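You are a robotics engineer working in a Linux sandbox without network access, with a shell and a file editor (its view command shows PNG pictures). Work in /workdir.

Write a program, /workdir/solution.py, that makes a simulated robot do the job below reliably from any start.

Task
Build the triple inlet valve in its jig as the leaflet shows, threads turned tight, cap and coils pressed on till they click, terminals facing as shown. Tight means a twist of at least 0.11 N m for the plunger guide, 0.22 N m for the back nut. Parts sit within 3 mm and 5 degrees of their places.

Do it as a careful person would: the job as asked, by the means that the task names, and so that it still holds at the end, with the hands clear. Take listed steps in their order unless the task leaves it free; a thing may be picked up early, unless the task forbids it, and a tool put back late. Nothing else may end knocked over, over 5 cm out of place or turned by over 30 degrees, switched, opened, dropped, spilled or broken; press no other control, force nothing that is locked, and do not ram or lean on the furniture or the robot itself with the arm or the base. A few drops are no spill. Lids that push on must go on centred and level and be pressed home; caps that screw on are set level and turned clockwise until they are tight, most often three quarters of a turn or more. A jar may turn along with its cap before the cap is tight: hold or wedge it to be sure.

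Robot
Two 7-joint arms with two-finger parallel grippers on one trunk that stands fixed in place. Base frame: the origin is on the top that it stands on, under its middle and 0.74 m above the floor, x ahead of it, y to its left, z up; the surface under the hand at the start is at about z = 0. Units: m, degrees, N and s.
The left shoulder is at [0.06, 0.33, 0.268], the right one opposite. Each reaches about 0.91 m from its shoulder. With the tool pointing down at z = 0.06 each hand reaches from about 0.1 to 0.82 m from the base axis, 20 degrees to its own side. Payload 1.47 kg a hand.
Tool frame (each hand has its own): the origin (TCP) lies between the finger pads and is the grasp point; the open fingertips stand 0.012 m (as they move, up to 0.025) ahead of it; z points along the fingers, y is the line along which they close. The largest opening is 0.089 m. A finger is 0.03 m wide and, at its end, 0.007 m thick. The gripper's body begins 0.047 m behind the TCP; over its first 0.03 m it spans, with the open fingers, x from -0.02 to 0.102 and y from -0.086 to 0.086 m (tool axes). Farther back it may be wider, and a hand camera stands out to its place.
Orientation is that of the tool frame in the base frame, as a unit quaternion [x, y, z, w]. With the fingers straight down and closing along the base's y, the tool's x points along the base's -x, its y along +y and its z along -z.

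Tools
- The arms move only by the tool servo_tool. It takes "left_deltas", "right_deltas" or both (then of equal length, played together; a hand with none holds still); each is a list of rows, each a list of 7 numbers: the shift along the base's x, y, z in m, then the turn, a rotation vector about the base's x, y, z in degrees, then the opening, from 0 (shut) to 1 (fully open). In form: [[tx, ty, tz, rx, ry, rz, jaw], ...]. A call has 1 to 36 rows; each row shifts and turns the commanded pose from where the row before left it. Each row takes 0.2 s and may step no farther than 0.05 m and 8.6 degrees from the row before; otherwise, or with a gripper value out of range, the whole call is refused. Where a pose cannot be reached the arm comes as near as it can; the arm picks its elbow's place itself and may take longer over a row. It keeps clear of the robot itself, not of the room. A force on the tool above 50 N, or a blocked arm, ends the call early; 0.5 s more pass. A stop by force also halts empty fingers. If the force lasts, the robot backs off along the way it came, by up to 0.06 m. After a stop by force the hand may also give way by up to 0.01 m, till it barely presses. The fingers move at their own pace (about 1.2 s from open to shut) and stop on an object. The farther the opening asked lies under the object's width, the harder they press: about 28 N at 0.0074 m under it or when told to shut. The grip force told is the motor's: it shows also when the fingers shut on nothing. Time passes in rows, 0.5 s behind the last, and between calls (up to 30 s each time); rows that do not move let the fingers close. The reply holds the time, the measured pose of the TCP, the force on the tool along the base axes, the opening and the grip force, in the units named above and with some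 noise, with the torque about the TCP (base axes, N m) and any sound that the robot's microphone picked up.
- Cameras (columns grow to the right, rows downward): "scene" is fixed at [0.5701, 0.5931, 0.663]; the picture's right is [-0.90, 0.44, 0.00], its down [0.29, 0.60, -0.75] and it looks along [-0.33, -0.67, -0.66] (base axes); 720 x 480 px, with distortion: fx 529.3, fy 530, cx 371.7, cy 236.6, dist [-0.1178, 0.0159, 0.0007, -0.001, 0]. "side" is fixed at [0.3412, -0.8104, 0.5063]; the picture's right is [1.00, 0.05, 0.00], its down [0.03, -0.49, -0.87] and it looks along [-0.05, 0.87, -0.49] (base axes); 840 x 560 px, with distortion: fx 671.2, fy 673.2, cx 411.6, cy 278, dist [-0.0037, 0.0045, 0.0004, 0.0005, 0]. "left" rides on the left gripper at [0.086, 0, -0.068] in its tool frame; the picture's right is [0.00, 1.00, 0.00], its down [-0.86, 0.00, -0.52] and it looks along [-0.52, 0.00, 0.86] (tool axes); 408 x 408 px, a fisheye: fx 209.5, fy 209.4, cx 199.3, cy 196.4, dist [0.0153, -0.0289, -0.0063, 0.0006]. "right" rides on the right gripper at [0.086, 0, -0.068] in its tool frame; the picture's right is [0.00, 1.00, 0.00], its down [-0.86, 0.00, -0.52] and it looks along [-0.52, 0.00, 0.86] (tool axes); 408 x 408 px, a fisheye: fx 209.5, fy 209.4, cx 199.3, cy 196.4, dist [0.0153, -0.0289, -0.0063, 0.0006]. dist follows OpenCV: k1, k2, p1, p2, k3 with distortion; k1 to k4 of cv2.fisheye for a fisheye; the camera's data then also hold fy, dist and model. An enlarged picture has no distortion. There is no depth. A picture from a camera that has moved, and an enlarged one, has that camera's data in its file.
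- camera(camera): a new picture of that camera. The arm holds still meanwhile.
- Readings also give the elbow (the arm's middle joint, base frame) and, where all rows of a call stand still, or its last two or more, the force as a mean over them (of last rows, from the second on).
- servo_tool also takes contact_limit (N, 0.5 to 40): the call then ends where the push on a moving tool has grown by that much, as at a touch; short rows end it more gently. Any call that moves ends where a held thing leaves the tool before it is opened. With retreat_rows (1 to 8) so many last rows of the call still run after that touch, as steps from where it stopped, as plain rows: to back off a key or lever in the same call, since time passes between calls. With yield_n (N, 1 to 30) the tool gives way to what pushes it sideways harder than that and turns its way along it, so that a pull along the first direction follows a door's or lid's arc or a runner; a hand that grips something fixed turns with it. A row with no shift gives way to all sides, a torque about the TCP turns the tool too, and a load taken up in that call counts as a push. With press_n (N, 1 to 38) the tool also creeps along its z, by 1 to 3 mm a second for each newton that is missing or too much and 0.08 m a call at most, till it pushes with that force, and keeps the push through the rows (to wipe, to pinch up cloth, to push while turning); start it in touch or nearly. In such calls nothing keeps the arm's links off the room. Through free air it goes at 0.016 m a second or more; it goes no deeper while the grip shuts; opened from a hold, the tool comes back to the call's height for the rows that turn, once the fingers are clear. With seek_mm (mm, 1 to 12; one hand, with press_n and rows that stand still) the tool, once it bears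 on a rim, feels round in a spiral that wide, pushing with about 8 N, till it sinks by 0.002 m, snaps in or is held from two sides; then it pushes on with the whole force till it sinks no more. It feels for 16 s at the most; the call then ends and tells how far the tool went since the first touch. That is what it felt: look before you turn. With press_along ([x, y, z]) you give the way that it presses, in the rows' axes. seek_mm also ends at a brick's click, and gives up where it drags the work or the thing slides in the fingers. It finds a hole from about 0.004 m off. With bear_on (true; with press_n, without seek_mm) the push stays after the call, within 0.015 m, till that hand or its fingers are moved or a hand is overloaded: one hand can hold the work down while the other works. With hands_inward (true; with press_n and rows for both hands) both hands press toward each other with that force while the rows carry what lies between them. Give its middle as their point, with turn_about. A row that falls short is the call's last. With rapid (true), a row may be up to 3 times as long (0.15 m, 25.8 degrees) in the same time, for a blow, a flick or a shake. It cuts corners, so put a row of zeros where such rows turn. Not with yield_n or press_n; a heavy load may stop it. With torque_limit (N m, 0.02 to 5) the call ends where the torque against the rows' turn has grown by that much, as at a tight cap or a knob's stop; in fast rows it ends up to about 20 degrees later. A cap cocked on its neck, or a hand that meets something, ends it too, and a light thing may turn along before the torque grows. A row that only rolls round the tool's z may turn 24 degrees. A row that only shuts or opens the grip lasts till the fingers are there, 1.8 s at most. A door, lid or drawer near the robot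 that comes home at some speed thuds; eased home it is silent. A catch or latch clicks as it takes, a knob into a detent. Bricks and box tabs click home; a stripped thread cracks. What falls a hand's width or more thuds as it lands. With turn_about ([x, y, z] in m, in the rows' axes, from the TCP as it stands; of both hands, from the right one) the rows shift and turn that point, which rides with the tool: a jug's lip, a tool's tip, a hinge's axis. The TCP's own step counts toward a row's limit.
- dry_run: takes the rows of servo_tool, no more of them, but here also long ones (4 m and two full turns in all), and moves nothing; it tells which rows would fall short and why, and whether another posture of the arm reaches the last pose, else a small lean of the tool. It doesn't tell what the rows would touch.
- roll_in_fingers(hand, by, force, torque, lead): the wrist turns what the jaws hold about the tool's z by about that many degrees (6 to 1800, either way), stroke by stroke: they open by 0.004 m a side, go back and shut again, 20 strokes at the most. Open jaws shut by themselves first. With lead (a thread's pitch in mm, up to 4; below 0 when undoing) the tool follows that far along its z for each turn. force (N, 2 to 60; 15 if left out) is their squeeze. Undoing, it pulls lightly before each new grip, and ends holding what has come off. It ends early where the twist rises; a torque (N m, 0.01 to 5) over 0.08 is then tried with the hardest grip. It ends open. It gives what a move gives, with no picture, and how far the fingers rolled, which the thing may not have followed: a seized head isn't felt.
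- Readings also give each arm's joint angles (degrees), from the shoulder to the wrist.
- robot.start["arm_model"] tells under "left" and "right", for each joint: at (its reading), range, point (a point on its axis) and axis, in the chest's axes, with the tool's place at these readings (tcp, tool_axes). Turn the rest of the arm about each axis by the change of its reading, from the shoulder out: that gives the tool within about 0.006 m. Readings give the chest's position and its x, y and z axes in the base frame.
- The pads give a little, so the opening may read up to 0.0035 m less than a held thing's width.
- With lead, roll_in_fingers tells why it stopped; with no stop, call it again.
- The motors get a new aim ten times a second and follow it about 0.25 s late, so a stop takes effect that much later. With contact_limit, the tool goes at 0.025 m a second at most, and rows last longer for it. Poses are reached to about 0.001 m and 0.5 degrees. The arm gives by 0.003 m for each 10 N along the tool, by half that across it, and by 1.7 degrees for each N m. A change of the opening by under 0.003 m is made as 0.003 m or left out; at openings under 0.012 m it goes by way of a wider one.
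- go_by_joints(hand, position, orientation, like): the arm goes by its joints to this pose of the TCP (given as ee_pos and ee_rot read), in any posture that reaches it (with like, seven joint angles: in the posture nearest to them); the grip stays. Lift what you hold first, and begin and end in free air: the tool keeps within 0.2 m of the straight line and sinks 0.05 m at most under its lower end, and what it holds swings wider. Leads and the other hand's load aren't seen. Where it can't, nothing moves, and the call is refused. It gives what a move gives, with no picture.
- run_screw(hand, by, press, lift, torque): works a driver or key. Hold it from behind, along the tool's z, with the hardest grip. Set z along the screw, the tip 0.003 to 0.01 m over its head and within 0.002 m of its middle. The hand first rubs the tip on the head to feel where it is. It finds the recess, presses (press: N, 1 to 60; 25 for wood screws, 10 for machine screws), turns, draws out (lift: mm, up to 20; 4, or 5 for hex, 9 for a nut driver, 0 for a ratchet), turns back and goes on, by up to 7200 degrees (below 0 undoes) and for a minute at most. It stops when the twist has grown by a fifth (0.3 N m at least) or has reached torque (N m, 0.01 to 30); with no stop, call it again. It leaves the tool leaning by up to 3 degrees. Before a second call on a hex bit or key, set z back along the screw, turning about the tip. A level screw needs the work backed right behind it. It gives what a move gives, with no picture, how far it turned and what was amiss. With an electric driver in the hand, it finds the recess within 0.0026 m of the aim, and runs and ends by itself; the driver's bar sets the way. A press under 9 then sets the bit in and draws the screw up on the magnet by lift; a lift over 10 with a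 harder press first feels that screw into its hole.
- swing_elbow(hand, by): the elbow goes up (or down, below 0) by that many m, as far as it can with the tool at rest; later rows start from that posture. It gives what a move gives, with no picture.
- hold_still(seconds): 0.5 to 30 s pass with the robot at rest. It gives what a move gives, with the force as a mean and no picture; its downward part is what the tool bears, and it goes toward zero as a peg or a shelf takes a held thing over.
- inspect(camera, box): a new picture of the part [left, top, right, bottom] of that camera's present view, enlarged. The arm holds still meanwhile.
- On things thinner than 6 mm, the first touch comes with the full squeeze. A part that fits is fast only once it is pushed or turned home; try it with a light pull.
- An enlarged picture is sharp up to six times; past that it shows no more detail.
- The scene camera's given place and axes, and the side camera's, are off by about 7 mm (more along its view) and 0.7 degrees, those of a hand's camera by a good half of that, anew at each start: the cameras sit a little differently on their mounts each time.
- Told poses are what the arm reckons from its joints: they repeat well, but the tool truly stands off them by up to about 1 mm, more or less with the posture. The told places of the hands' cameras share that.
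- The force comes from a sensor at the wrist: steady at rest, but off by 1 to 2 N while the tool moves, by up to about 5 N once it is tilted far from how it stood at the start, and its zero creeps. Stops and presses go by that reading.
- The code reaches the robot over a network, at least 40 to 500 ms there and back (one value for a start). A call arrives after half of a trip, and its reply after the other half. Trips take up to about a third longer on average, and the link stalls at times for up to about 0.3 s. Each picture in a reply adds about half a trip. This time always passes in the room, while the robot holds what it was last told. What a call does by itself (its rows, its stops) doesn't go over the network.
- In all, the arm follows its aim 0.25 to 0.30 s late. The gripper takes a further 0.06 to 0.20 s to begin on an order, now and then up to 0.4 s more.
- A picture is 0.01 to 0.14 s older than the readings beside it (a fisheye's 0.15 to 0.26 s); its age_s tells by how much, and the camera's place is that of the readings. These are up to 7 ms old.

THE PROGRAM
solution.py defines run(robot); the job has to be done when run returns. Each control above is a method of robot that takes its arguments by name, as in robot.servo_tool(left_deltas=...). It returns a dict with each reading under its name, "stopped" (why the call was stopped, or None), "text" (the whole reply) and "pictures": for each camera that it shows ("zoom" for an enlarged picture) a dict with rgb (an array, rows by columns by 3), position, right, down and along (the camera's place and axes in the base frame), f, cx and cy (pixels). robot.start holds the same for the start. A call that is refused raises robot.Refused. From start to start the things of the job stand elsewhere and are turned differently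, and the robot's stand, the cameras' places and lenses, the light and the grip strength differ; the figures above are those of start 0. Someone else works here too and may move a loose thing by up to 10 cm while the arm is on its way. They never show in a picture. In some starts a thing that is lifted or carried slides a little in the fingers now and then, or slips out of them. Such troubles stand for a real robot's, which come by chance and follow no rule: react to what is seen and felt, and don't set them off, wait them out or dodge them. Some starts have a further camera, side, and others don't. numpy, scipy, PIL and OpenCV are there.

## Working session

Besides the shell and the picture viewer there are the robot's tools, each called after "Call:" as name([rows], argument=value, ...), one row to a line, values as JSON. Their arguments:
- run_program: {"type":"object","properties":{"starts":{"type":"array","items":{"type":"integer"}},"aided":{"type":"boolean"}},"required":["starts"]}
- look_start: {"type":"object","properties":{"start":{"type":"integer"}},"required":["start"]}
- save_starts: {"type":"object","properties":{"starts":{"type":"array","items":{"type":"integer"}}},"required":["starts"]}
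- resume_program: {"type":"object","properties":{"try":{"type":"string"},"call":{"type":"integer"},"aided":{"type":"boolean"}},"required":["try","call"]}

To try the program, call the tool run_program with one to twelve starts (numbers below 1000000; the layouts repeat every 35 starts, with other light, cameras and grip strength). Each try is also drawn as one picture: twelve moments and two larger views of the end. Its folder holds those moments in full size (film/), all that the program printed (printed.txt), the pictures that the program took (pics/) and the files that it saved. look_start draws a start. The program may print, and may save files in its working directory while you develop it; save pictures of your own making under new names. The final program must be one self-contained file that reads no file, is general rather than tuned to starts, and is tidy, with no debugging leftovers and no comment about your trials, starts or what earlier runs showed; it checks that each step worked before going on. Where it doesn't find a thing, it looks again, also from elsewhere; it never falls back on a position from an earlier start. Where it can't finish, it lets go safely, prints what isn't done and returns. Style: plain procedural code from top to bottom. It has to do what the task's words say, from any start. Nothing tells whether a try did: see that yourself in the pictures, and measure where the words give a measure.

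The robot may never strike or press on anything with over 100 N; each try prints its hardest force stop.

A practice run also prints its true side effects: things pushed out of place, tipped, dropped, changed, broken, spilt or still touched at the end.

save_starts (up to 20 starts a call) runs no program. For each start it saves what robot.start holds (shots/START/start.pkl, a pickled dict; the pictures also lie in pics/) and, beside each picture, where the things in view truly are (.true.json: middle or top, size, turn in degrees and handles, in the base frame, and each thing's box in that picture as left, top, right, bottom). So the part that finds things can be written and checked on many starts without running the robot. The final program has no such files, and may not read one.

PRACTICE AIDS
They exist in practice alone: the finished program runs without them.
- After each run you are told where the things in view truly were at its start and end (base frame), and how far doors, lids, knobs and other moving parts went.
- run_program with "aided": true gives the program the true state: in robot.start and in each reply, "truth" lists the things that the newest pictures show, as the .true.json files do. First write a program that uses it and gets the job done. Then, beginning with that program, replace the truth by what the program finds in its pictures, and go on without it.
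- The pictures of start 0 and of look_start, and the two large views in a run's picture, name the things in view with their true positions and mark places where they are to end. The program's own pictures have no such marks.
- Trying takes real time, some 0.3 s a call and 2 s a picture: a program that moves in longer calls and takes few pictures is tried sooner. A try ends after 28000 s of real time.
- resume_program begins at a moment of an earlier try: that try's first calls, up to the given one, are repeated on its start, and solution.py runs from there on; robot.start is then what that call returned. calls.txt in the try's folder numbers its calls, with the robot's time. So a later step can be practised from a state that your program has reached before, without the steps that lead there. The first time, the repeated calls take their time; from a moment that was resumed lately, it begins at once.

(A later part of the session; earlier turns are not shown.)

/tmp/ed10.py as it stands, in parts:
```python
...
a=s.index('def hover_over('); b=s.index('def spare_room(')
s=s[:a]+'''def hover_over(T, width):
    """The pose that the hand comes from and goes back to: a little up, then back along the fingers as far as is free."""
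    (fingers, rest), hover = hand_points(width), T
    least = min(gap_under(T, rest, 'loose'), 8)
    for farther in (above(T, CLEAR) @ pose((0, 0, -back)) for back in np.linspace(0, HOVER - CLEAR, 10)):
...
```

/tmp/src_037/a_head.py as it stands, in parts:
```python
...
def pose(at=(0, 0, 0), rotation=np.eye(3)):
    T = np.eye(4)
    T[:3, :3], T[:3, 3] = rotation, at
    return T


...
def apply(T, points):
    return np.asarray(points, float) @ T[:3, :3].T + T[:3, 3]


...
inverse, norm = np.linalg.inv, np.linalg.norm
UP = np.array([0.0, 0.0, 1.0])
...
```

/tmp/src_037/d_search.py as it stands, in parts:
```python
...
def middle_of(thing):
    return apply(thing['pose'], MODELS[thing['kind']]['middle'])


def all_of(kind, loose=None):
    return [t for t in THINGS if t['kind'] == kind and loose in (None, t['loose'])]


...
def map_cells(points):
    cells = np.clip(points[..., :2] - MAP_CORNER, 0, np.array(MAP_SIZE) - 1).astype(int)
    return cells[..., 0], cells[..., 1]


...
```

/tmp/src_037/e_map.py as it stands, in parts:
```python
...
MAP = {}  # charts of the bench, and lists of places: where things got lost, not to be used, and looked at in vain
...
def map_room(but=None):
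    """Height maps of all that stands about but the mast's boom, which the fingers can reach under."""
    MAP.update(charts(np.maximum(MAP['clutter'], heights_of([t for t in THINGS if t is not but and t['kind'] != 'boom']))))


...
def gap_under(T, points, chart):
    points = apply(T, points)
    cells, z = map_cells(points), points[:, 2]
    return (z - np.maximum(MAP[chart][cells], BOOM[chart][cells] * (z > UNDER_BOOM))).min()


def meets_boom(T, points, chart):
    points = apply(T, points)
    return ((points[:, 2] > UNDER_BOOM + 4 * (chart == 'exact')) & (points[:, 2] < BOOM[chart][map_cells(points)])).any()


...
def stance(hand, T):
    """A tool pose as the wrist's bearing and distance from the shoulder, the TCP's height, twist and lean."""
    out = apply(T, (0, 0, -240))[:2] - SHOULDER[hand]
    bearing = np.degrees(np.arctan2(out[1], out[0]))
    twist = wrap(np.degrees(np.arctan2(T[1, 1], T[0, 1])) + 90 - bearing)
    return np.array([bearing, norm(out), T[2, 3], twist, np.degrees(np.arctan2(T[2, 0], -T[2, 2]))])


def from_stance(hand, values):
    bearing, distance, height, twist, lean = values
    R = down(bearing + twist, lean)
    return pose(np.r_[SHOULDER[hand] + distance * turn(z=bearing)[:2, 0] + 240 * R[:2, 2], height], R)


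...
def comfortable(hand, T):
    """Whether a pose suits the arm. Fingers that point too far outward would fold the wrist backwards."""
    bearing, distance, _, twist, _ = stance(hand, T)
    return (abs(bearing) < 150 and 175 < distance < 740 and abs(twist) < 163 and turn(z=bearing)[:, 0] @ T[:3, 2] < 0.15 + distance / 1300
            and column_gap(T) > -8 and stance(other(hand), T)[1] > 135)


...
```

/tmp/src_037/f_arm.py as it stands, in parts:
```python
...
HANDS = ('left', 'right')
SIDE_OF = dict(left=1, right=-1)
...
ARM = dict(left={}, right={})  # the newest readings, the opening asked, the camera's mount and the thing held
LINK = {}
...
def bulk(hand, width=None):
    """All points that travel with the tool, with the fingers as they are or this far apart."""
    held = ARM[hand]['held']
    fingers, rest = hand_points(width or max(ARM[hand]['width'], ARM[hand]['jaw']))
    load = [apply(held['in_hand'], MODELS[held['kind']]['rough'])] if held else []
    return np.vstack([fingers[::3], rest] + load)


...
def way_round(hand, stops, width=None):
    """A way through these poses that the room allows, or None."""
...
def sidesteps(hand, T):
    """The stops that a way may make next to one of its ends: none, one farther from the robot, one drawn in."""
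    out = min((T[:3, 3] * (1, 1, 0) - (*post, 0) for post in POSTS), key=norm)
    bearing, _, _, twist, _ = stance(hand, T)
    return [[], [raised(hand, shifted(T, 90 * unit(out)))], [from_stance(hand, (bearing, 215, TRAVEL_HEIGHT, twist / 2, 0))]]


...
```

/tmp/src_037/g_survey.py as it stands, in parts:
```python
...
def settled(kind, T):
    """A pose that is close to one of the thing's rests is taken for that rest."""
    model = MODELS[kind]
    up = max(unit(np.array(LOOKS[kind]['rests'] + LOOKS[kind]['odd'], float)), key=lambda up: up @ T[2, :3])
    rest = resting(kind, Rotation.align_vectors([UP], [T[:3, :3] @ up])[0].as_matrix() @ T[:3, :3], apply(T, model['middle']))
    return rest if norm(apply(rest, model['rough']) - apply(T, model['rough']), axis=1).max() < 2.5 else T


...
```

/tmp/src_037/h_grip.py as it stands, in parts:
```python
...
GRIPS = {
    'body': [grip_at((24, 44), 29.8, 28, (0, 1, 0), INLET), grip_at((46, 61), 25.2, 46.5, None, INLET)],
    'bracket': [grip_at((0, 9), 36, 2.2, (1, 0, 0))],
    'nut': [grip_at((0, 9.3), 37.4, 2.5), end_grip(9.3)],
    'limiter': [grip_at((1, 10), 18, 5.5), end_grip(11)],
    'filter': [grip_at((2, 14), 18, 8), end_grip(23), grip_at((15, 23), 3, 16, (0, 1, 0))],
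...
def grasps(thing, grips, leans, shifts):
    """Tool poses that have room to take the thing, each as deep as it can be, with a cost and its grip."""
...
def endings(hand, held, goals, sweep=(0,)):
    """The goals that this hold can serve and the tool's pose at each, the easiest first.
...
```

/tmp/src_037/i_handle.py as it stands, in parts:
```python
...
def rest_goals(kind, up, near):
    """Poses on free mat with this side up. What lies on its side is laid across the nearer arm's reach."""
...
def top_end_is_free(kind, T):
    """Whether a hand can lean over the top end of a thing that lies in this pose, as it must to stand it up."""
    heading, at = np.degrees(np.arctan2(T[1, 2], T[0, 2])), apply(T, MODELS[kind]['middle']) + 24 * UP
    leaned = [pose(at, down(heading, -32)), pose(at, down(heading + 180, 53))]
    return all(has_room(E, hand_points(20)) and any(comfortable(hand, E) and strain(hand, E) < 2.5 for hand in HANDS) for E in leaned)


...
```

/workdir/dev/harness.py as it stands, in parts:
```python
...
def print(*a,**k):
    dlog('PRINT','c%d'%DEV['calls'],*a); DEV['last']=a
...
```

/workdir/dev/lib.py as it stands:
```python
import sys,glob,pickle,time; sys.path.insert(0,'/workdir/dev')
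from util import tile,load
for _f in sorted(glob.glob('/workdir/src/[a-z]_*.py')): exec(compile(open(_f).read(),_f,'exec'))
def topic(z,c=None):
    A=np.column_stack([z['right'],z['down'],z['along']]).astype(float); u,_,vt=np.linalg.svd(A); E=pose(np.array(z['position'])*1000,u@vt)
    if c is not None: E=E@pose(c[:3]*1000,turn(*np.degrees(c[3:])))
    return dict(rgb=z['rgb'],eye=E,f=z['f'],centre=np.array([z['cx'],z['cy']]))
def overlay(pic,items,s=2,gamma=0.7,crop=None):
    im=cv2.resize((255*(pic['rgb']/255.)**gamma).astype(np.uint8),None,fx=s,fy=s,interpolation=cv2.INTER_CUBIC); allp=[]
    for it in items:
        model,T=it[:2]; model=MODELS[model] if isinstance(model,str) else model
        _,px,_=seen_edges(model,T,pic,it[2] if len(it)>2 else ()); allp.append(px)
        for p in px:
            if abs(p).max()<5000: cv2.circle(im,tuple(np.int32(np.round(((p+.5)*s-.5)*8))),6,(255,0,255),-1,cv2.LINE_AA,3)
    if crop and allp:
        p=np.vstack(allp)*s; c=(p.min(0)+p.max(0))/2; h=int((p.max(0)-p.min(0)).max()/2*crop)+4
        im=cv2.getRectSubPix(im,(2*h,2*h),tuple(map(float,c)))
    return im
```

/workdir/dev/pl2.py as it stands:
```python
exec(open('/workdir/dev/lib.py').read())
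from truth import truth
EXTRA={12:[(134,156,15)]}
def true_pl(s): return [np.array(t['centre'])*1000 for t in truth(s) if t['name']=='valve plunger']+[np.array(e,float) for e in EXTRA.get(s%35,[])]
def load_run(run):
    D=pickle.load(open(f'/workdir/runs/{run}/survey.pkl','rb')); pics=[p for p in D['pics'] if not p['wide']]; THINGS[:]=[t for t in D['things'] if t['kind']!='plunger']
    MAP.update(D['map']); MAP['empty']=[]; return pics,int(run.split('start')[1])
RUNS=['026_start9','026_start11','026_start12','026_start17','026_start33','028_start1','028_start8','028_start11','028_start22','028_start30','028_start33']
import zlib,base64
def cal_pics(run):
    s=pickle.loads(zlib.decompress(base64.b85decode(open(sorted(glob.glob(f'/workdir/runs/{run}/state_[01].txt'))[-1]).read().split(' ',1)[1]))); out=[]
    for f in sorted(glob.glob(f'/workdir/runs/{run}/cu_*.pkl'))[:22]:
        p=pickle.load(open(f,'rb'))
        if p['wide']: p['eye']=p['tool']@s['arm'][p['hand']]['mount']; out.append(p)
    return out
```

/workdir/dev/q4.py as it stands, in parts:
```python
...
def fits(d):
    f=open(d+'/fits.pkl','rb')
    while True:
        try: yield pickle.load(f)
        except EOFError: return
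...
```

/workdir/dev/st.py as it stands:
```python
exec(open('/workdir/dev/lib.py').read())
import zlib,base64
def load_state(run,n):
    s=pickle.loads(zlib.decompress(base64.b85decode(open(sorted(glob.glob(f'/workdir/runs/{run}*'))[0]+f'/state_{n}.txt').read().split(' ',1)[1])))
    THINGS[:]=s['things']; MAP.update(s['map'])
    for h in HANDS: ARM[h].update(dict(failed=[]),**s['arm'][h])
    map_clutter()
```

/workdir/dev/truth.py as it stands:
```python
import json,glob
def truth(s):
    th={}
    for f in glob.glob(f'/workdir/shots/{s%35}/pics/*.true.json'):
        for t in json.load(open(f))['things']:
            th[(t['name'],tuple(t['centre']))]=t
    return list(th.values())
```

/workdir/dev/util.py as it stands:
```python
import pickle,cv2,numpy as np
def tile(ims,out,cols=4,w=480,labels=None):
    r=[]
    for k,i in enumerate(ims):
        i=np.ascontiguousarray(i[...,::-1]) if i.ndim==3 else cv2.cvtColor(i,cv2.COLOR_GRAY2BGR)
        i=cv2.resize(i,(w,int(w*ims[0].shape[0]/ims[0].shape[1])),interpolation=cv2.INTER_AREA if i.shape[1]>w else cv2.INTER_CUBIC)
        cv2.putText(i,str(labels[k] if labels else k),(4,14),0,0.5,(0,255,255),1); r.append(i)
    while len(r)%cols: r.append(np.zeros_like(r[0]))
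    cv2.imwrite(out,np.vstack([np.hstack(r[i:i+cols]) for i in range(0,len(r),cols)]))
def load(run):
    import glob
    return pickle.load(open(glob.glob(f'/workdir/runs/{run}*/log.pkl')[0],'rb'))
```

```bash
cd /workdir; grep -h 'PLAN guide.*up -0.2' runs/03*/log.txt | grep -c 'up 1.00'; grep 'PLAN guide.*up -0.2.*-> up 1' runs/03*/log.txt | cut -c6-140 | head -20; echo; grep -c 'PLAN guide.*up -0.2.*-> up 0' runs/03*/log.txt | grep -v ':0'; grep -E '^(PLAN|LOOK|WRONG|EXAM|PRINT|SLID)' runs/037_start3/log.txt | awk '/c1510/{f=1} f' | cut -c1-130 | grep -v LOOK | head -50
```

```text
42
030_start1/log.txt:PLAN guide [424. 432.  12.] up -0.28 left w 12.9 [-10. 377.  29. -78. -37.] gap 239 -> up 1.00 cpu 0.4
030_start17/log.txt:PLAN guide [219. 118.  12.] up -0.28 left w 12.9 [-18. 284.  29.  66. -37.] gap 125 -> up 1.00 cpu 0.4
030_start30/log.txt:PLAN guide [436. 391.  12.] up -0.28 left w 12.9 [-16. 374.  29. -79. -37.] gap 241 -> up 1.00 cpu 0.1
032_start16/log.txt:PLAN guide [464.  24.  12.] up -0.28 left w 12.9 [-18. 492.  29.  85. -37.] gap 368 -> up 1.00 cpu 0.2
032_start16/log.txt:PLAN guide [235.  11.  12.] up -0.28 left w 12.9 [-35. 372.  29.  74. -37.] gap 224 -> up 1.00 cpu 0.2
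034_start15/log.txt:PLAN guide [376. 236.  12.] up -0.28 left w 12.9 [ 12. 345.  29.  71. -37.] gap 191 -> up 1.00 cpu 0.1
034_start15/log.txt:PLAN guide [376. 236.  12.] up -0.28 left w 12.9 [ 13. 321.  29.  78. -37.] gap 191 -> up 1.00 cpu 0.1
034_start15/log.txt:PLAN guide [378. 228.  12.] up -0.28 left w 12.9 [-47. 324.  31. -79. -37.] gap 195 -> up 1.00 cpu 0.1
034_start15/log.txt:PLAN guide [378. 228.  12.] up -0.28 left w 12.9 [-44. 321.  30. -82. -30.] gap 193 -> up 1.00 cpu 0.3
034_start17/log.txt:PLAN guide [433. 114.  12.] up -0.28 left w 12.9 [ -9. 473.  29.  65. -37.] gap 298 -> up 1.00 cpu 0.2
034_start17/log.txt:PLAN guide [432. 113.  12.] up -0.28 left w 12.9 [ -8. 439.  29.  76. -37.] gap 292 -> up 1.00 cpu 0.3
034_start3/log.txt:PLAN guide [183.  31.  12.] up -0.28 left w 12.9 [-38. 324.  29.  75. -37.] gap 184 -> up 1.00 cpu 0.1
034_start3/log.txt:PLAN guide [183.  32.  12.] up -0.28 left w 12.9 [-37. 322.  31.  75. -37.] gap 183 -> up 1.00 cpu 0.1
034_start3/log.txt:PLAN guide [179. -34.  12.] up -0.28 right w 12.9 [ 37. 297.  29. -82. -37.] gap 182 -> up 1.00 cpu 0.1
034_start4/log.txt:PLAN guide [209. -11.  12.] up -0.28 right w 12.9 [ 37. 292.  29. -96. -37.] gap 222 -> up 1.00 cpu 0.2
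034_start5/log.txt:PLAN guide [390. 129.  12.] up -0.28 left w 12.9 [-57. 380.  29. -79. -37.] gap 247 -> up 1.00 cpu 0.1
034_start5/log.txt:PLAN guide [387. 131.  12.] up -0.28 left w 12.9 [-57. 359.  29. -85. -37.] gap 246 -> up 1.00 cpu 0.1
035_start13/log.txt:PLAN guide [379. 117.  12.] up -0.28 left w 12.9 [-59. 363.  29. -84. -37.] gap 246 -> up 1.00 cpu 0.2
035_start13/log.txt:PLAN guide [375. 119.  12.] up -0.28 left w 12.9 [-60. 367.  29. -81. -37.] gap 241 -> up 1.00 cpu 0.2
035_start14/log.txt:PLAN guide [ 422. -266.   12.] up -0.28 right w 12.9 [-17. 355.  29. -81. -37.] gap 230 -> up 1.00 cpu 0.1

runs/034_start15/log.txt:1
runs/034_start3/log.txt:1
runs/035_start14/log.txt:1
runs/035_start22/log.txt:1
runs/035_start7/log.txt:2
runs/036_start27/log.txt:1
runs/037_start24/log.txt:1
runs/037_start3/log.txt:30
EXAM yes guide c1536 [405. 181.  12.] tilt 106 truth [405. 180.  12.] 106 0.68 [0.58 0.13] 6s
PLAN guide none of 282 x 108 cpu 0.5
PLAN guide [405. 181.  12.] up -0.28 left w 30.6 [-21. 381.  31.  70.  -0.] gap 253 -> up 0.00 cpu 0.1
EXAM yes guide c1569 [409. 189.  12.] tilt 106 truth [409. 189.  12.] 106 0.69 [0.51 0.12] 5s
PLAN guide none of 263 x 108 cpu 0.1
PLAN guide [409. 189.  12.] up -0.28 left w 30.6 [-13. 371.  31. -89.  15.] gap 243 -> up 0.00 cpu 0.1
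EXAM yes guide c1602 [405. 181.  12.] tilt 106 truth [406. 181.  12.] 106 0.68 [0.54 0.11] 3s
PLAN guide none of 298 x 108 cpu 0.4
PLAN guide [405. 181.  12.] up -0.28 left w 30.6 [-21. 383.  31.  65.   0.] gap 260 -> up 0.00 cpu 0.1
PRINT c1623 Setback with the guide: the guide could not be brought into a good grip.
EXAM yes guide c1637 [410. 187.  12.] tilt 106 truth [410. 187.  12.] 106 0.68 [0.5  0.14] 5s
PLAN guide none of 251 x 108 cpu 0.0
PLAN guide [410. 187.  12.] up -0.28 left w 12.9 [-20. 378.  26. -93.  -0.] gap 241 -> up 0.00 cpu 0.0
EXAM yes guide c1672 [406. 181.  12.] tilt 106 truth [406. 181.  12.] 106 0.68 [0.56 0.11] 3s
PLAN guide none of 299 x 108 cpu 0.5
PLAN guide [406. 181.  12.] up -0.28 left w 30.6 [-21. 383.  31.  64.  -0.] gap 260 -> up 0.00 cpu 0.1
EXAM yes guide c1705 [409. 188.  12.] tilt 106 truth [409. 188.  12.] 106 0.68 [0.51 0.11] 5s
PLAN guide none of 264 x 108 cpu 0.1
PLAN guide [409. 188.  12.] up -0.28 left w 12.9 [-20. 374.  26. -82.  -0.] gap 239 -> up 0.00 cpu 0.1
EXAM yes guide c1738 [408. 188.  12.] tilt 106 truth [408. 188.  12.] 106 0.69 [0.53 0.12] 4s
PLAN guide none of 329 x 108 cpu 0.1
PLAN guide [408. 188.  12.] up -0.28 left w 12.9 [-20. 370.  26. -69.  -0.] gap 243 -> up 0.00 cpu 0.1
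EXAM yes guide c1771 [404. 182.  12.] tilt 106 truth [404. 181.  12.] 106 0.69 [0.58 0.11] 7s
PLAN guide none of 313 x 108 cpu 0.8
PLAN guide [404. 182.  12.] up -0.28 left w 12.9 [-25. 369.  26.  65.   0.] gap 246 -> up 0.00 cpu 0.1
EXAM yes guide c1804 [408. 188.  12.] tilt 106 truth [409. 188.  12.] 106 0.69 [0.53 0.12] 5s
PLAN guide none of 329 x 108 cpu 0.1
PLAN guide [408. 188.  12.] up -0.28 left w 30.6 [-25. 384.  31. -64.  -0.] gap 261 -> up 0.00 cpu 0.1
EXAM yes guide c1837 [407. 188.  12.] tilt 106 truth [407. 188.  12.] 106 0.70 [0.5  0.13] 5s
PLAN guide none of 338 x 108 cpu 0.1
PLAN guide [407. 188.  12.] up -0.28 left w 12.9 [-10. 347.  29. 105. -15.] gap 244 -> up 0.00 cpu 0.1
PRINT c1847 Setback with the guide: the hand did not get down to the guide.
PRINT c1850 CRASH   File "solution.py", line 1908, in take_step     if DEV['t']>DEV.get('limit',3300): raise RuntimeError('ABORT t
```

```bash
cd /workdir; cat > dev/q10.py <<'E'
exec(open('/workdir/dev/st.py').read())
load_state('037_start3',12); LINK.update(setbacks=0)
for h in HANDS:
    ARM[h]['pose']=from_stance(h,(SIDE_OF[h]*45,280,330,-SIDE_OF[h]*45,0)); ARM[h]['joints']=[0]*7; ARM[h]['held']=None
F=[];f=open('/workdir/runs/037_start3/fits.pkl','rb')
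while 1:
    try: F.append(pickle.load(f))
    except EOFError: break
thing=min(all_of('guide'),key=lambda t:norm(middle_of(t)[:2]-(60,84)))
for call in (829,864,1510,1576):
    c=[x for x in F if x[1]=='guide' and abs(x[0]-call)<2]
    if not c: continue
    thing['pose']=settled('guide',c[0][2]); map_room(but=thing)
    print(call,middle_of(thing).round(),'axis',thing['pose'][:3,2].round(2),'free',top_end_is_free('guide',thing['pose']))
    options = grasps(thing, GRIPS['guide'], (0, 15, -15, 30, -30, 38, -37, 45, 52, 60), range(-16, 17, 2))
    goals=rest_goals('guide',UP,middle_of(thing))
    for c,T,g in options:
        held=dict(kind='guide',in_hand=inverse(T)@thing['pose'],grip=g)
        if (goals[0]@inverse(held['in_hand']))[2,2]<-0.22: print('  ',g['width'],[(stance(h,T).round().tolist(),bool(comfortable(h,T)),len(endings(h,held,goals))) for h in HANDS])
    print(collections.Counter(int(round(stance('left',T)[4])) for c,T,g in options if g['width']<13))
    m=middle_of(thing); c=map_cells(m)
    crop=MAP['exact'][c[0]-350:c[0]+250,c[1]-450:c[1]+450]
    im=cv2.applyColorMap(np.uint8(np.minimum(crop,300)**.6*8.3)[::-1,::-1],cv2.COLORMAP_TURBO); cv2.circle(im,(450,250),5,(255,255,255),1); cv2.imwrite('/workdir/dev/a.png',im)
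E
python3 dev/q10.py; grep -n 'PLAN guide none of 283' -B14 runs/037_start3/log.txt | cut -c1-200 | tail -8
```

```text
829 [172.  29.  12.] axis [-0.75 -0.6  -0.28] free False
   30.6 [([-85.0, 366.0, 29.0, -56.0, -30.0], True, 0), ([84.0, 297.0, 29.0, 135.0, -30.0], True, 0)]
   30.6 [([-85.0, 368.0, 29.0, -56.0, -30.0], True, 0), ([84.0, 295.0, 29.0, 135.0, -30.0], True, 0)]
   30.6 [([-85.0, 369.0, 29.0, -56.0, -30.0], True, 0), ([84.0, 294.0, 29.0, 135.0, -30.0], True, 0)]
   30.6 [([-86.0, 370.0, 29.0, -55.0, -30.0], True, 0), ([84.0, 293.0, 29.0, 135.0, -30.0], True, 0)]
   30.6 [([-86.0, 371.0, 37.0, -55.0, -30.0], True, 0), ([85.0, 291.0, 37.0, 134.0, -30.0], True, 0)]
   30.6 [([-86.0, 372.0, 37.0, 125.0, 30.0], True, 0), ([85.0, 290.0, 37.0, -46.0, 30.0], True, 0)]
   30.6 [([-86.0, 371.0, 37.0, 125.0, 30.0], True, 0), ([85.0, 291.0, 37.0, -46.0, 30.0], True, 0)]
   30.6 [([-86.0, 370.0, 29.0, 125.0, 30.0], True, 0), ([84.0, 293.0, 29.0, -45.0, 30.0], True, 0)]
   30.6 [([-85.0, 369.0, 29.0, 124.0, 30.0], True, 0), ([84.0, 294.0, 29.0, -45.0, 30.0], True, 0)]
   30.6 [([-85.0, 368.0, 29.0, 124.0, 30.0], True, 0), ([84.0, 295.0, 29.0, -45.0, 30.0], True, 0)]
   30.6 [([-85.0, 366.0, 29.0, 124.0, 30.0], True, 0), ([84.0, 297.0, 29.0, -45.0, 30.0], True, 0)]
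Counter({0: 6, 15: 4, -15: 4, 30: 2, -30: 2})
864 [172.  32.  12.] axis [-0.95 -0.17 -0.28] free False
   30.6 [([-88.0, 316.0, 40.0, 98.0, 30.0], True, 0), ([89.0, 344.0, 40.0, -79.0, 30.0], True, 0)]
   30.6 [([-88.0, 316.0, 40.0, 98.0, 30.0], True, 0), ([88.0, 344.0, 40.0, -78.0, 30.0], True, 0)]
Counter({0: 6, 15: 4, -15: 4, 30: 2})
1510 [404. 181.  12.] axis [-0.64 -0.71 -0.28] free True
   12.9 [([-47.0, 357.0, 30.0, 95.0, 30.0], True, 0), ([59.0, 469.0, 30.0, -11.0, 30.0], True, 0)]
   12.9 [([-46.0, 356.0, 30.0, 94.0, 30.0], True, 0), ([59.0, 471.0, 30.0, -11.0, 30.0], True, 0)]
   12.9 [([-46.0, 356.0, 30.0, 94.0, 30.0], True, 0), ([58.0, 473.0, 30.0, -10.0, 30.0], True, 0)]
   12.9 [([-46.0, 356.0, 30.0, 94.0, 30.0], True, 0), ([58.0, 475.0, 30.0, -10.0, 30.0], True, 0)]
   12.9 [([-45.0, 356.0, 30.0, 93.0, 30.0], True, 0), ([58.0, 477.0, 30.0, -10.0, 30.0], True, 0)]
   12.9 [([-51.0, 360.0, 29.0, 99.0, 38.0], True, 0), ([59.0, 441.0, 29.0, -11.0, 38.0], False, 0)]
   12.9 [([-51.0, 360.0, 29.0, 99.0, 38.0], True, 0), ([59.0, 443.0, 29.0, -11.0, 38.0], False, 0)]
   12.9 [([-51.0, 359.0, 29.0, 99.0, 38.0], True, 0), ([59.0, 445.0, 29.0, -11.0, 38.0], False, 0)]
   12.9 [([-50.0, 359.0, 29.0, 98.0, 38.0], True, 0), ([59.0, 447.0, 29.0, -11.0, 38.0], False, 0)]
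   12.9 [([-54.0, 363.0, 29.0, 102.0, 45.0], True, 0), ([60.0, 423.0, 29.0, -12.0, 45.0], False, 0)]
   30.6 [([-39.0, 356.0, 29.0, -93.0, -30.0], True, 0), ([58.0, 515.0, 29.0, 170.0, -30.0], False, 0)]
   30.6 [([-39.0, 356.0, 29.0, -92.0, -30.0], True, 0), ([58.0, 513.0, 29.0, 170.0, -30.0], False, 0)]
   30.6 [([-40.0, 356.0, 29.0, -92.0, -30.0], True, 0), ([58.0, 511.0, 29.0, 170.0, -30.0], False, 0)]
   30.6 [([-40.0, 356.0, 29.0, -92.0, -30.0], True, 0), ([58.0, 509.0, 29.0, 170.0, -30.0], False, 0)]
   30.6 [([-40.0, 356.0, 29.0, -92.0, -30.0], True, 0), ([58.0, 507.0, 29.0, 170.0, -30.0], False, 0)]
   30.6 [([-41.0, 355.0, 29.0, -91.0, -30.0], True, 0), ([58.0, 505.0, 29.0, 170.0, -30.0], False, 0)]
   30.6 [([-41.0, 355.0, 29.0, -91.0, -30.0], True, 0), ([58.0, 503.0, 29.0, 170.0, -30.0], False, 0)]
   30.6 [([-41.0, 355.0, 29.0, -91.0, -30.0], True, 0), ([58.0, 502.0, 29.0, 170.0, -30.0], False, 0)]
   30.6 [([-42.0, 355.0, 29.0, -90.0, -30.0], True, 0), ([58.0, 500.0, 29.0, 170.0, -30.0], False, 0)]
   30.6 [([-42.0, 355.0, 29.0, -90.0, -30.0], True, 0), ([58.0, 498.0, 29.0, 170.0, -30.0], False, 0)]
   30.6 [([-42.0, 355.0, 29.0, -90.0, -30.0], True, 0), ([58.0, 496.0, 29.0, 170.0, -30.0], False, 0)]
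   30.6 [([-43.0, 355.0, 29.0, -89.0, -30.0], True, 0), ([58.0, 494.0, 29.0, 170.0, -30.0], False, 0)]
   30.6 [([-43.0, 355.0, 30.0, -89.0, -30.0], True, 0), ([58.0, 492.0, 30.0, 170.0, -30.0], False, 0)]
   30.6 [([-44.0, 356.0, 29.0, -88.0, -37.0], True, 0), ([58.0, 489.0, 29.0, 170.0, -37.0], False, 0)]
   30.6 [([-44.0, 356.0, 29.0, -88.0, -37.0], True, 0), ([58.0, 487.0, 29.0, 170.0, -37.0], False, 0)]
   30.6 [([-44.0, 356.0, 29.0, -88.0, -37.0], True, 0), ([58.0, 485.0, 29.0, 170.0, -37.0], False, 0)]
   30.6 [([-44.0, 356.0, 29.0, -88.0, -37.0], True, 0), ([58.0, 483.0, 29.0, 170.0, -37.0], False, 0)]
   30.6 [([-45.0, 356.0, 29.0, -87.0, -37.0], True, 0), ([58.0, 481.0, 29.0, 170.0, -37.0], False, 0)]
   30.6 [([-45.0, 356.0, 32.0, -87.0, -37.0], True, 0), ([58.0, 479.0, 32.0, 170.0, -37.0], False, 0)]
   30.6 [([-45.0, 356.0, 37.0, -87.0, -37.0], True, 0), ([58.0, 477.0, 37.0, 170.0, -37.0], False, 0)]
   30.6 [([-46.0, 356.0, 37.0, -86.0, -37.0], True, 0), ([58.0, 475.0, 37.0, 170.0, -37.0], False, 0)]
   30.6 [([-44.0, 356.0, 29.0, 92.0, 30.0], True, 0), ([58.0, 486.0, 29.0, -10.0, 30.0], True, 0)]
   30.6 [([-44.0, 356.0, 29.0, 92.0, 30.0], True, 0), ([58.0, 488.0, 29.0, -10.0, 30.0], True, 0)]
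   30.6 [([-43.0, 355.0, 29.0, 91.0, 30.0], True, 0), ([58.0, 490.0, 29.0, -10.0, 30.0], True, 0)]
   30.6 [([-43.0, 355.0, 29.0, 91.0, 30.0], True, 0), ([58.0, 492.0, 29.0, -10.0, 30.0], True, 0)]
   30.6 [([-43.0, 355.0, 29.0, 91.0, 30.0], True, 0), ([58.0, 494.0, 29.0, -10.0, 30.0], True, 0)]
   30.6 [([-42.0, 355.0, 29.0, 90.0, 30.0], True, 0), ([58.0, 496.0, 29.0, -10.0, 30.0], True, 0)]
   30.6 [([-42.0, 355.0, 29.0, 90.0, 30.0], True, 0), ([58.0, 498.0, 29.0, -10.0, 30.0], True, 0)]
   30.6 [([-42.0, 355.0, 29.0, 90.0, 30.0], True, 0), ([58.0, 500.0, 29.0, -10.0, 30.0], True, 0)]
   30.6 [([-41.0, 355.0, 29.0, 89.0, 30.0], True, 0), ([58.0, 502.0, 29.0, -10.0, 30.0], True, 0)]
   30.6 [([-41.0, 355.0, 29.0, 89.0, 30.0], True, 0), ([58.0, 503.0, 29.0, -10.0, 30.0], True, 0)]
   30.6 [([-41.0, 355.0, 29.0, 89.0, 30.0], True, 0), ([58.0, 505.0, 29.0, -10.0, 30.0], True, 0)]
   30.6 [([-40.0, 356.0, 29.0, 88.0, 30.0], True, 0), ([58.0, 507.0, 29.0, -10.0, 30.0], True, 0)]
   30.6 [([-40.0, 356.0, 29.0, 88.0, 30.0], True, 0), ([58.0, 509.0, 29.0, -10.0, 30.0], True, 0)]
   30.6 [([-40.0, 356.0, 29.0, 88.0, 30.0], True, 0), ([58.0, 511.0, 29.0, -10.0, 30.0], True, 0)]
   30.6 [([-39.0, 356.0, 29.0, 88.0, 30.0], True, 0), ([58.0, 513.0, 29.0, -10.0, 30.0], True, 0)]
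   30.6 [([-39.0, 356.0, 29.0, 87.0, 30.0], True, 0), ([58.0, 515.0, 29.0, -10.0, 30.0], True, 0)]
   30.6 [([-48.0, 358.0, 29.0, 96.0, 38.0], True, 0), ([59.0, 460.0, 29.0, -11.0, 38.0], False, 0)]
   30.6 [([-48.0, 357.0, 29.0, 96.0, 38.0], True, 0), ([59.0, 462.0, 29.0, -11.0, 38.0], False, 0)]
   30.6 [([-48.0, 357.0, 29.0, 96.0, 38.0], True, 0), ([59.0, 464.0, 29.0, -11.0, 38.0], False, 0)]
   30.6 [([-47.0, 357.0, 29.0, 95.0, 38.0], True, 0), ([59.0, 465.0, 29.0, -11.0, 38.0], False, 0)]
   30.6 [([-47.0, 357.0, 29.0, 95.0, 38.0], True, 0), ([59.0, 467.0, 29.0, -11.0, 38.0], False, 0)]
   30.6 [([-47.0, 357.0, 29.0, 95.0, 38.0], True, 0), ([59.0, 469.0, 29.0, -11.0, 38.0], False, 0)]
   30.6 [([-46.0, 356.0, 29.0, 94.0, 38.0], True, 0), ([59.0, 471.0, 29.0, -11.0, 38.0], False, 0)]
   30.6 [([-46.0, 356.0, 29.0, 94.0, 38.0], True, 0), ([58.0, 473.0, 29.0, -10.0, 38.0], False, 0)]
   30.6 [([-46.0, 356.0, 29.0, 94.0, 38.0], True, 0), ([58.0, 475.0, 29.0, -10.0, 38.0], False, 0)]
   30.6 [([-45.0, 356.0, 29.0, 93.0, 38.0], True, 0), ([58.0, 477.0, 29.0, -10.0, 38.0], False, 0)]
   30.6 [([-45.0, 356.0, 29.0, 93.0, 38.0], True, 0), ([58.0, 479.0, 29.0, -10.0, 38.0], False, 0)]
   30.6 [([-45.0, 356.0, 29.0, 93.0, 38.0], True, 0), ([58.0, 481.0, 29.0, -10.0, 38.0], False, 0)]
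   30.6 [([-44.0, 356.0, 29.0, 92.0, 38.0], True, 0), ([58.0, 483.0, 29.0, -10.0, 38.0], False, 0)]
   30.6 [([-44.0, 356.0, 29.0, 92.0, 38.0], True, 0), ([58.0, 485.0, 29.0, -10.0, 38.0], False, 0)]
   30.6 [([-52.0, 361.0, 28.0, 100.0, 45.0], True, 0), ([59.0, 438.0, 28.0, -11.0, 45.0], False, 0)]
   30.6 [([-51.0, 360.0, 28.0, 99.0, 45.0], True, 0), ([59.0, 440.0, 28.0, -11.0, 45.0], False, 0)]
   30.6 [([-51.0, 360.0, 28.0, 99.0, 45.0], True, 0), ([59.0, 442.0, 28.0, -11.0, 45.0], False, 0)]
   30.6 [([-51.0, 360.0, 28.0, 99.0, 45.0], True, 0), ([59.0, 444.0, 28.0, -11.0, 45.0], False, 0)]
   30.6 [([-51.0, 359.0, 28.0, 99.0, 45.0], True, 0), ([59.0, 446.0, 28.0, -11.0, 45.0], False, 0)]
   30.6 [([-50.0, 359.0, 28.0, 98.0, 45.0], True, 0), ([59.0, 448.0, 28.0, -11.0, 45.0], False, 0)]
   30.6 [([-50.0, 359.0, 28.0, 98.0, 45.0], True, 0), ([59.0, 450.0, 28.0, -11.0, 45.0], False, 0)]
   30.6 [([-50.0, 359.0, 28.0, 98.0, 45.0], True, 0), ([59.0, 452.0, 28.0, -11.0, 45.0], False, 0)]
   30.6 [([-49.0, 358.0, 28.0, 97.0, 45.0], True, 0), ([59.0, 453.0, 28.0, -11.0, 45.0], False, 0)]
   30.6 [([-49.0, 358.0, 28.0, 97.0, 45.0], True, 0), ([59.0, 455.0, 28.0, -11.0, 45.0], False, 0)]
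   30.6 [([-49.0, 358.0, 28.0, 97.0, 45.0], True, 0), ([59.0, 457.0, 28.0, -11.0, 45.0], False, 0)]
   30.6 [([-48.0, 358.0, 28.0, 96.0, 45.0], True, 0), ([59.0, 459.0, 28.0, -11.0, 45.0], False, 0)]
   30.6 [([-48.0, 357.0, 28.0, 96.0, 45.0], True, 0), ([59.0, 461.0, 28.0, -11.0, 45.0], False, 0)]
   30.6 [([-55.0, 364.0, 28.0, 103.0, 52.0], True, 0), ([60.0, 419.0, 28.0, -12.0, 52.0], False, 0)]
   30.6 [([-54.0, 364.0, 27.0, 103.0, 52.0], True, 0), ([60.0, 421.0, 27.0, -12.0, 52.0], False, 0)]
   30.6 [([-54.0, 364.0, 27.0, 102.0, 52.0], True, 0), ([60.0, 423.0, 27.0, -12.0, 52.0], False, 0)]
   30.6 [([-54.0, 363.0, 27.0, 102.0, 52.0], True, 0), ([60.0, 425.0, 27.0, -12.0, 52.0], False, 0)]
   30.6 [([-54.0, 363.0, 27.0, 102.0, 52.0], True, 0), ([60.0, 427.0, 27.0, -12.0, 52.0], False, 0)]
   30.6 [([-53.0, 362.0, 27.0, 101.0, 52.0], True, 0), ([60.0, 429.0, 27.0, -12.0, 52.0], False, 0)]
   30.6 [([-53.0, 362.0, 27.0, 101.0, 52.0], True, 0), ([60.0, 431.0, 27.0, -12.0, 52.0], False, 0)]
   30.6 [([-53.0, 362.0, 27.0, 101.0, 52.0], True, 0), ([60.0, 432.0, 27.0, -11.0, 52.0], False, 0)]
   30.6 [([-52.0, 361.0, 27.0, 100.0, 52.0], True, 0), ([59.0, 434.0, 27.0, -11.0, 52.0], False, 0)]
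   30.6 [([-52.0, 361.0, 27.0, 100.0, 52.0], True, 0), ([59.0, 436.0, 27.0, -11.0, 52.0], False, 0)]
   30.6 [([-52.0, 361.0, 27.0, 100.0, 52.0], True, 0), ([59.0, 438.0, 27.0, -11.0, 52.0], False, 0)]
   30.6 [([-51.0, 360.0, 27.0, 99.0, 52.0], True, 0), ([59.0, 440.0, 27.0, -11.0, 52.0], False, 0)]
   30.6 [([-55.0, 365.0, 38.0, 103.0, 60.0], True, 0), ([60.0, 418.0, 38.0, -12.0, 60.0], False, 0)]
   30.6 [([-55.0, 364.0, 38.0, 103.0, 60.0], True, 0), ([60.0, 420.0, 38.0, -12.0, 60.0], False, 0)]
Counter({0: 12, 15: 12, -15: 10, 30: 7, 38: 4, -30: 2, 45: 1})
1576 [409. 189.  12.] axis [ 0.2   0.94 -0.28] free False
   30.6 [([-5.0, 374.0, 41.0, -98.0, 30.0], True, 0), ([59.0, 733.0, 41.0, -162.0, 30.0], True, 0)]
   30.6 [([-5.0, 374.0, 41.0, -97.0, 30.0], True, 0), ([59.0, 731.0, 41.0, -162.0, 30.0], True, 0)]
   30.6 [([-5.0, 374.0, 31.0, -97.0, 30.0], True, 0), ([59.0, 729.0, 31.0, -161.0, 30.0], True, 0)]
   30.6 [([-5.0, 374.0, 31.0, -97.0, 30.0], True, 0), ([59.0, 727.0, 31.0, -161.0, 30.0], True, 0)]
   30.6 [([-6.0, 373.0, 31.0, -96.0, 30.0], True, 0), ([59.0, 725.0, 31.0, -161.0, 30.0], True, 0)]
   30.6 [([-6.0, 373.0, 29.0, -96.0, 30.0], True, 0), ([59.0, 723.0, 29.0, -161.0, 30.0], True, 0)]
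   30.6 [([-6.0, 373.0, 29.0, -96.0, 30.0], True, 0), ([59.0, 721.0, 29.0, -161.0, 30.0], True, 0)]
Counter({15: 12, 0: 6, -15: 4, 30: 2, -30: 2})
1630-1496 dry_run left every row is in reach
1631-1497 t2718 servo l 2  [407.1 178.3 97.2] F 0 0 -0.1 w88.8 g0 j -13 40 -99  
1632-1498 t2723 servo l 20  [413.1 184.8 99.1] F -0 0 0.2 w88.8 g0 j -8 40 6  
1633-1500 dry_run left every row is in reach
1634-1501 t2725 servo l 2  [413.1 184.8 99.1] F -0 0 0.0 w88.8 g0 j -8 40 6  
1635-1502 t2730 servo l 20  [405.5 188.7 97.7] F -1 0 0.2 w88.8 g0 j -7 39 115  
1636-EXAM yes guide c1503 [404. 181.  12.] tilt 106 truth [404. 181.  12.] 106 0.68 [0.56 0.12] 4s
1637:PLAN guide none of 283 x 108 cpu 0.6
```

```bash
cd /workdir; ls runs/037_start27/pics | tail -4; cat dev/lib.py | head -30; python3 - <<'E'
import json,glob
f=sorted(glob.glob('/workdir/runs/037_start27/pics/*.json'))[-1]; print(f, open(f).read()[:700])
E
grep -n "def survey_pics\|def cal_pics" -A12 dev/pl2.py | head -40
```

```text
191_zoom.json
191_zoom.png
192_zoom.json
192_zoom.png
import sys,glob,pickle,time; sys.path.insert(0,'/workdir/dev')
from util import tile,load
for _f in sorted(glob.glob('/workdir/src/[a-z]_*.py')): exec(compile(open(_f).read(),_f,'exec'))
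def topic(z,c=None):
    A=np.column_stack([z['right'],z['down'],z['along']]).astype(float); u,_,vt=np.linalg.svd(A); E=pose(np.array(z['position'])*1000,u@vt)
    if c is not None: E=E@pose(c[:3]*1000,turn(*np.degrees(c[3:])))
    return dict(rgb=z['rgb'],eye=E,f=z['f'],centre=np.array([z['cx'],z['cy']]))
def overlay(pic,items,s=2,gamma=0.7,crop=None):
    im=cv2.resize((255*(pic['rgb']/255.)**gamma).astype(np.uint8),None,fx=s,fy=s,interpolation=cv2.INTER_CUBIC); allp=[]
    for it in items:
        model,T=it[:2]; model=MODELS[model] if isinstance(model,str) else model
        _,px,_=seen_edges(model,T,pic,it[2] if len(it)>2 else ()); allp.append(px)
        for p in px:
            if abs(p).max()<5000: cv2.circle(im,tuple(np.int32(np.round(((p+.5)*s-.5)*8))),6,(255,0,255),-1,cv2.LINE_AA,3)
    if crop and allp:
        p=np.vstack(allp)*s; c=(p.min(0)+p.max(0))/2; h=int((p.max(0)-p.min(0)).max()/2*crop)+4
        im=cv2.getRectSubPix(im,(2*h,2*h),tuple(map(float,c)))
    return im
/workdir/runs/037_start27/pics/192_zoom.json {"position": [0.0185, -0.0866, 0.3984], "right": [0.6984, -0.7157, -0.0013], "down": [-0.6118, -0.598, 0.5177], "along": [-0.3713, -0.3608, -0.8556], "f": 258.0, "cx": 202.1, "cy": 281.3, "age_s": 0.224}
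10:def cal_pics(run):
11-    s=pickle.loads(zlib.decompress(base64.b85decode(open(sorted(glob.glob(f'/workdir/runs/{run}/state_[01].txt'))[-1]).read().split(' ',1)[1]))); out=[]
12-    for f in sorted(glob.glob(f'/workdir/runs/{run}/cu_*.pkl'))[:22]:
13-        p=pickle.load(open(f,'rb'))
14-        if p['wide']: p['eye']=p['tool']@s['arm'][p['hand']]['mount']; out.append(p)
15-    return out
```

```bash
cd /workdir; cat > dev/q11.py <<'E'
exec(open('/workdir/dev/st.py').read())
import json
load_state('037_start3',1); LINK.update(setbacks=0)
z=json.load(open('/workdir/runs/037_start27/pics/192_zoom.json')); z['rgb']=None
eye=topic(z)['eye']; print(eye.round(2))
mount=pose((86,0,-68),np.array([[0,1,0],[-.857,0,-.515],[-.515,0,.857]]).T)
T=eye@inverse(mount); T=pose((-44,-146.6,329.4),Rotation.from_matrix(T[:3,:3]).as_matrix()); print(T.round(2),stance('right',T))
ARM['right'].update(pose=T,held=None,width=88.7,jaw=88.7,joints=[0]*6+[64])
pts=bulk('right'); print('boom',meets_boom(T,pts,'exact'),meets_boom(T,pts,'tight'),'gap',gap_under(T,pts,'loose'), apply(T,pts).min(0))
for g in (from_stance('right',(45,400,330,0,0)),from_stance('right',(-45,280,330,45,0))):
    for s in sidesteps('right',T): print(way_round('right',s+[g]) is not None,end=' ')
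E
python3 dev/q11.py; sed -n '/^1[45][0-9] /p' runs/037_start27/log.txt | cut -c1-200 | head; grep -c . runs/037_start27/log.txt; grep -n "PRINT" runs/037_start27/log.txt | head -3
```

```text
[[ 7.000e-01 -6.100e-01 -3.700e-01  1.850e+01]
 [-7.200e-01 -6.000e-01 -3.600e-01 -8.660e+01]
 [-0.000e+00  5.200e-01 -8.600e-01  3.984e+02]
 [ 0.000e+00  0.000e+00  0.000e+00  1.000e+00]]
[[   0.72    0.7    -0.    -44.  ]
 [   0.7    -0.72   -0.   -146.6 ]
 [  -0.     -0.     -1.    329.4 ]
 [   0.      0.      0.      1.  ]] [ 1.19340887e+02  2.10722576e+02  3.29400000e+02 -7.50406498e+01
 -1.75809965e-01]
boom False False gap 316.97101304777937 [-115.56440516 -219.54633991  316.97101305]
False False False True False False 140 t213 servo r 21  [275.1 -401.1 331.0] F 0 0 -0.2 w88.7 g0 j -16 94 6  
141 t215 swing r 0 by=0.3 [275.1 -401.0 330.8] F 0 0 0.0 w88.7 g0 j -6 91 -7 right hand out of reach, approached as far as the arm can: row 1 
142 t216 servo r 3  [275.0 -401.0 330.9] F -0 0 -0.3 w88.7 g0 j -6 91 -7  
148 dry_run right every row is in reach
149 t225 servo r 21  [160.0 -150.5 330.1] F 0 -0 -0.3 w88.7 g0 j 26 105 42  
150 t227 swing r 0 by=0.3 [160.2 -150.7 329.3] F 0 -0 -0.3 w88.7 g0 j 7 94 72 right hand out of reach, approached as far as the arm can: row 1 
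151 t228 servo r 3  [159.6 -151.4 329.6] F -0 0 -0.2 w88.7 g0 j 8 94 72  
157 dry_run right every row is in reach
158 t236 servo r 16  [-43.8 -147.0 329.2] F 0 0 -0.1 w88.7 g0 j 20 98 47  
159 t237 swing r 0 by=0.3 [-44.0 -146.6 329.4] F -0 0 -0.2 w88.7 g0 j 8 93 65 right hand out of reach, approached as far as the arm can: row 1 
103
72:PRINT c166 Setback with the body: the right hand cannot look at the jig.
76:PRINT c169 Setback with the body: the right hand cannot look at the jig.
80:PRINT c172 Setback with the body: the right hand cannot look at the jig.
```

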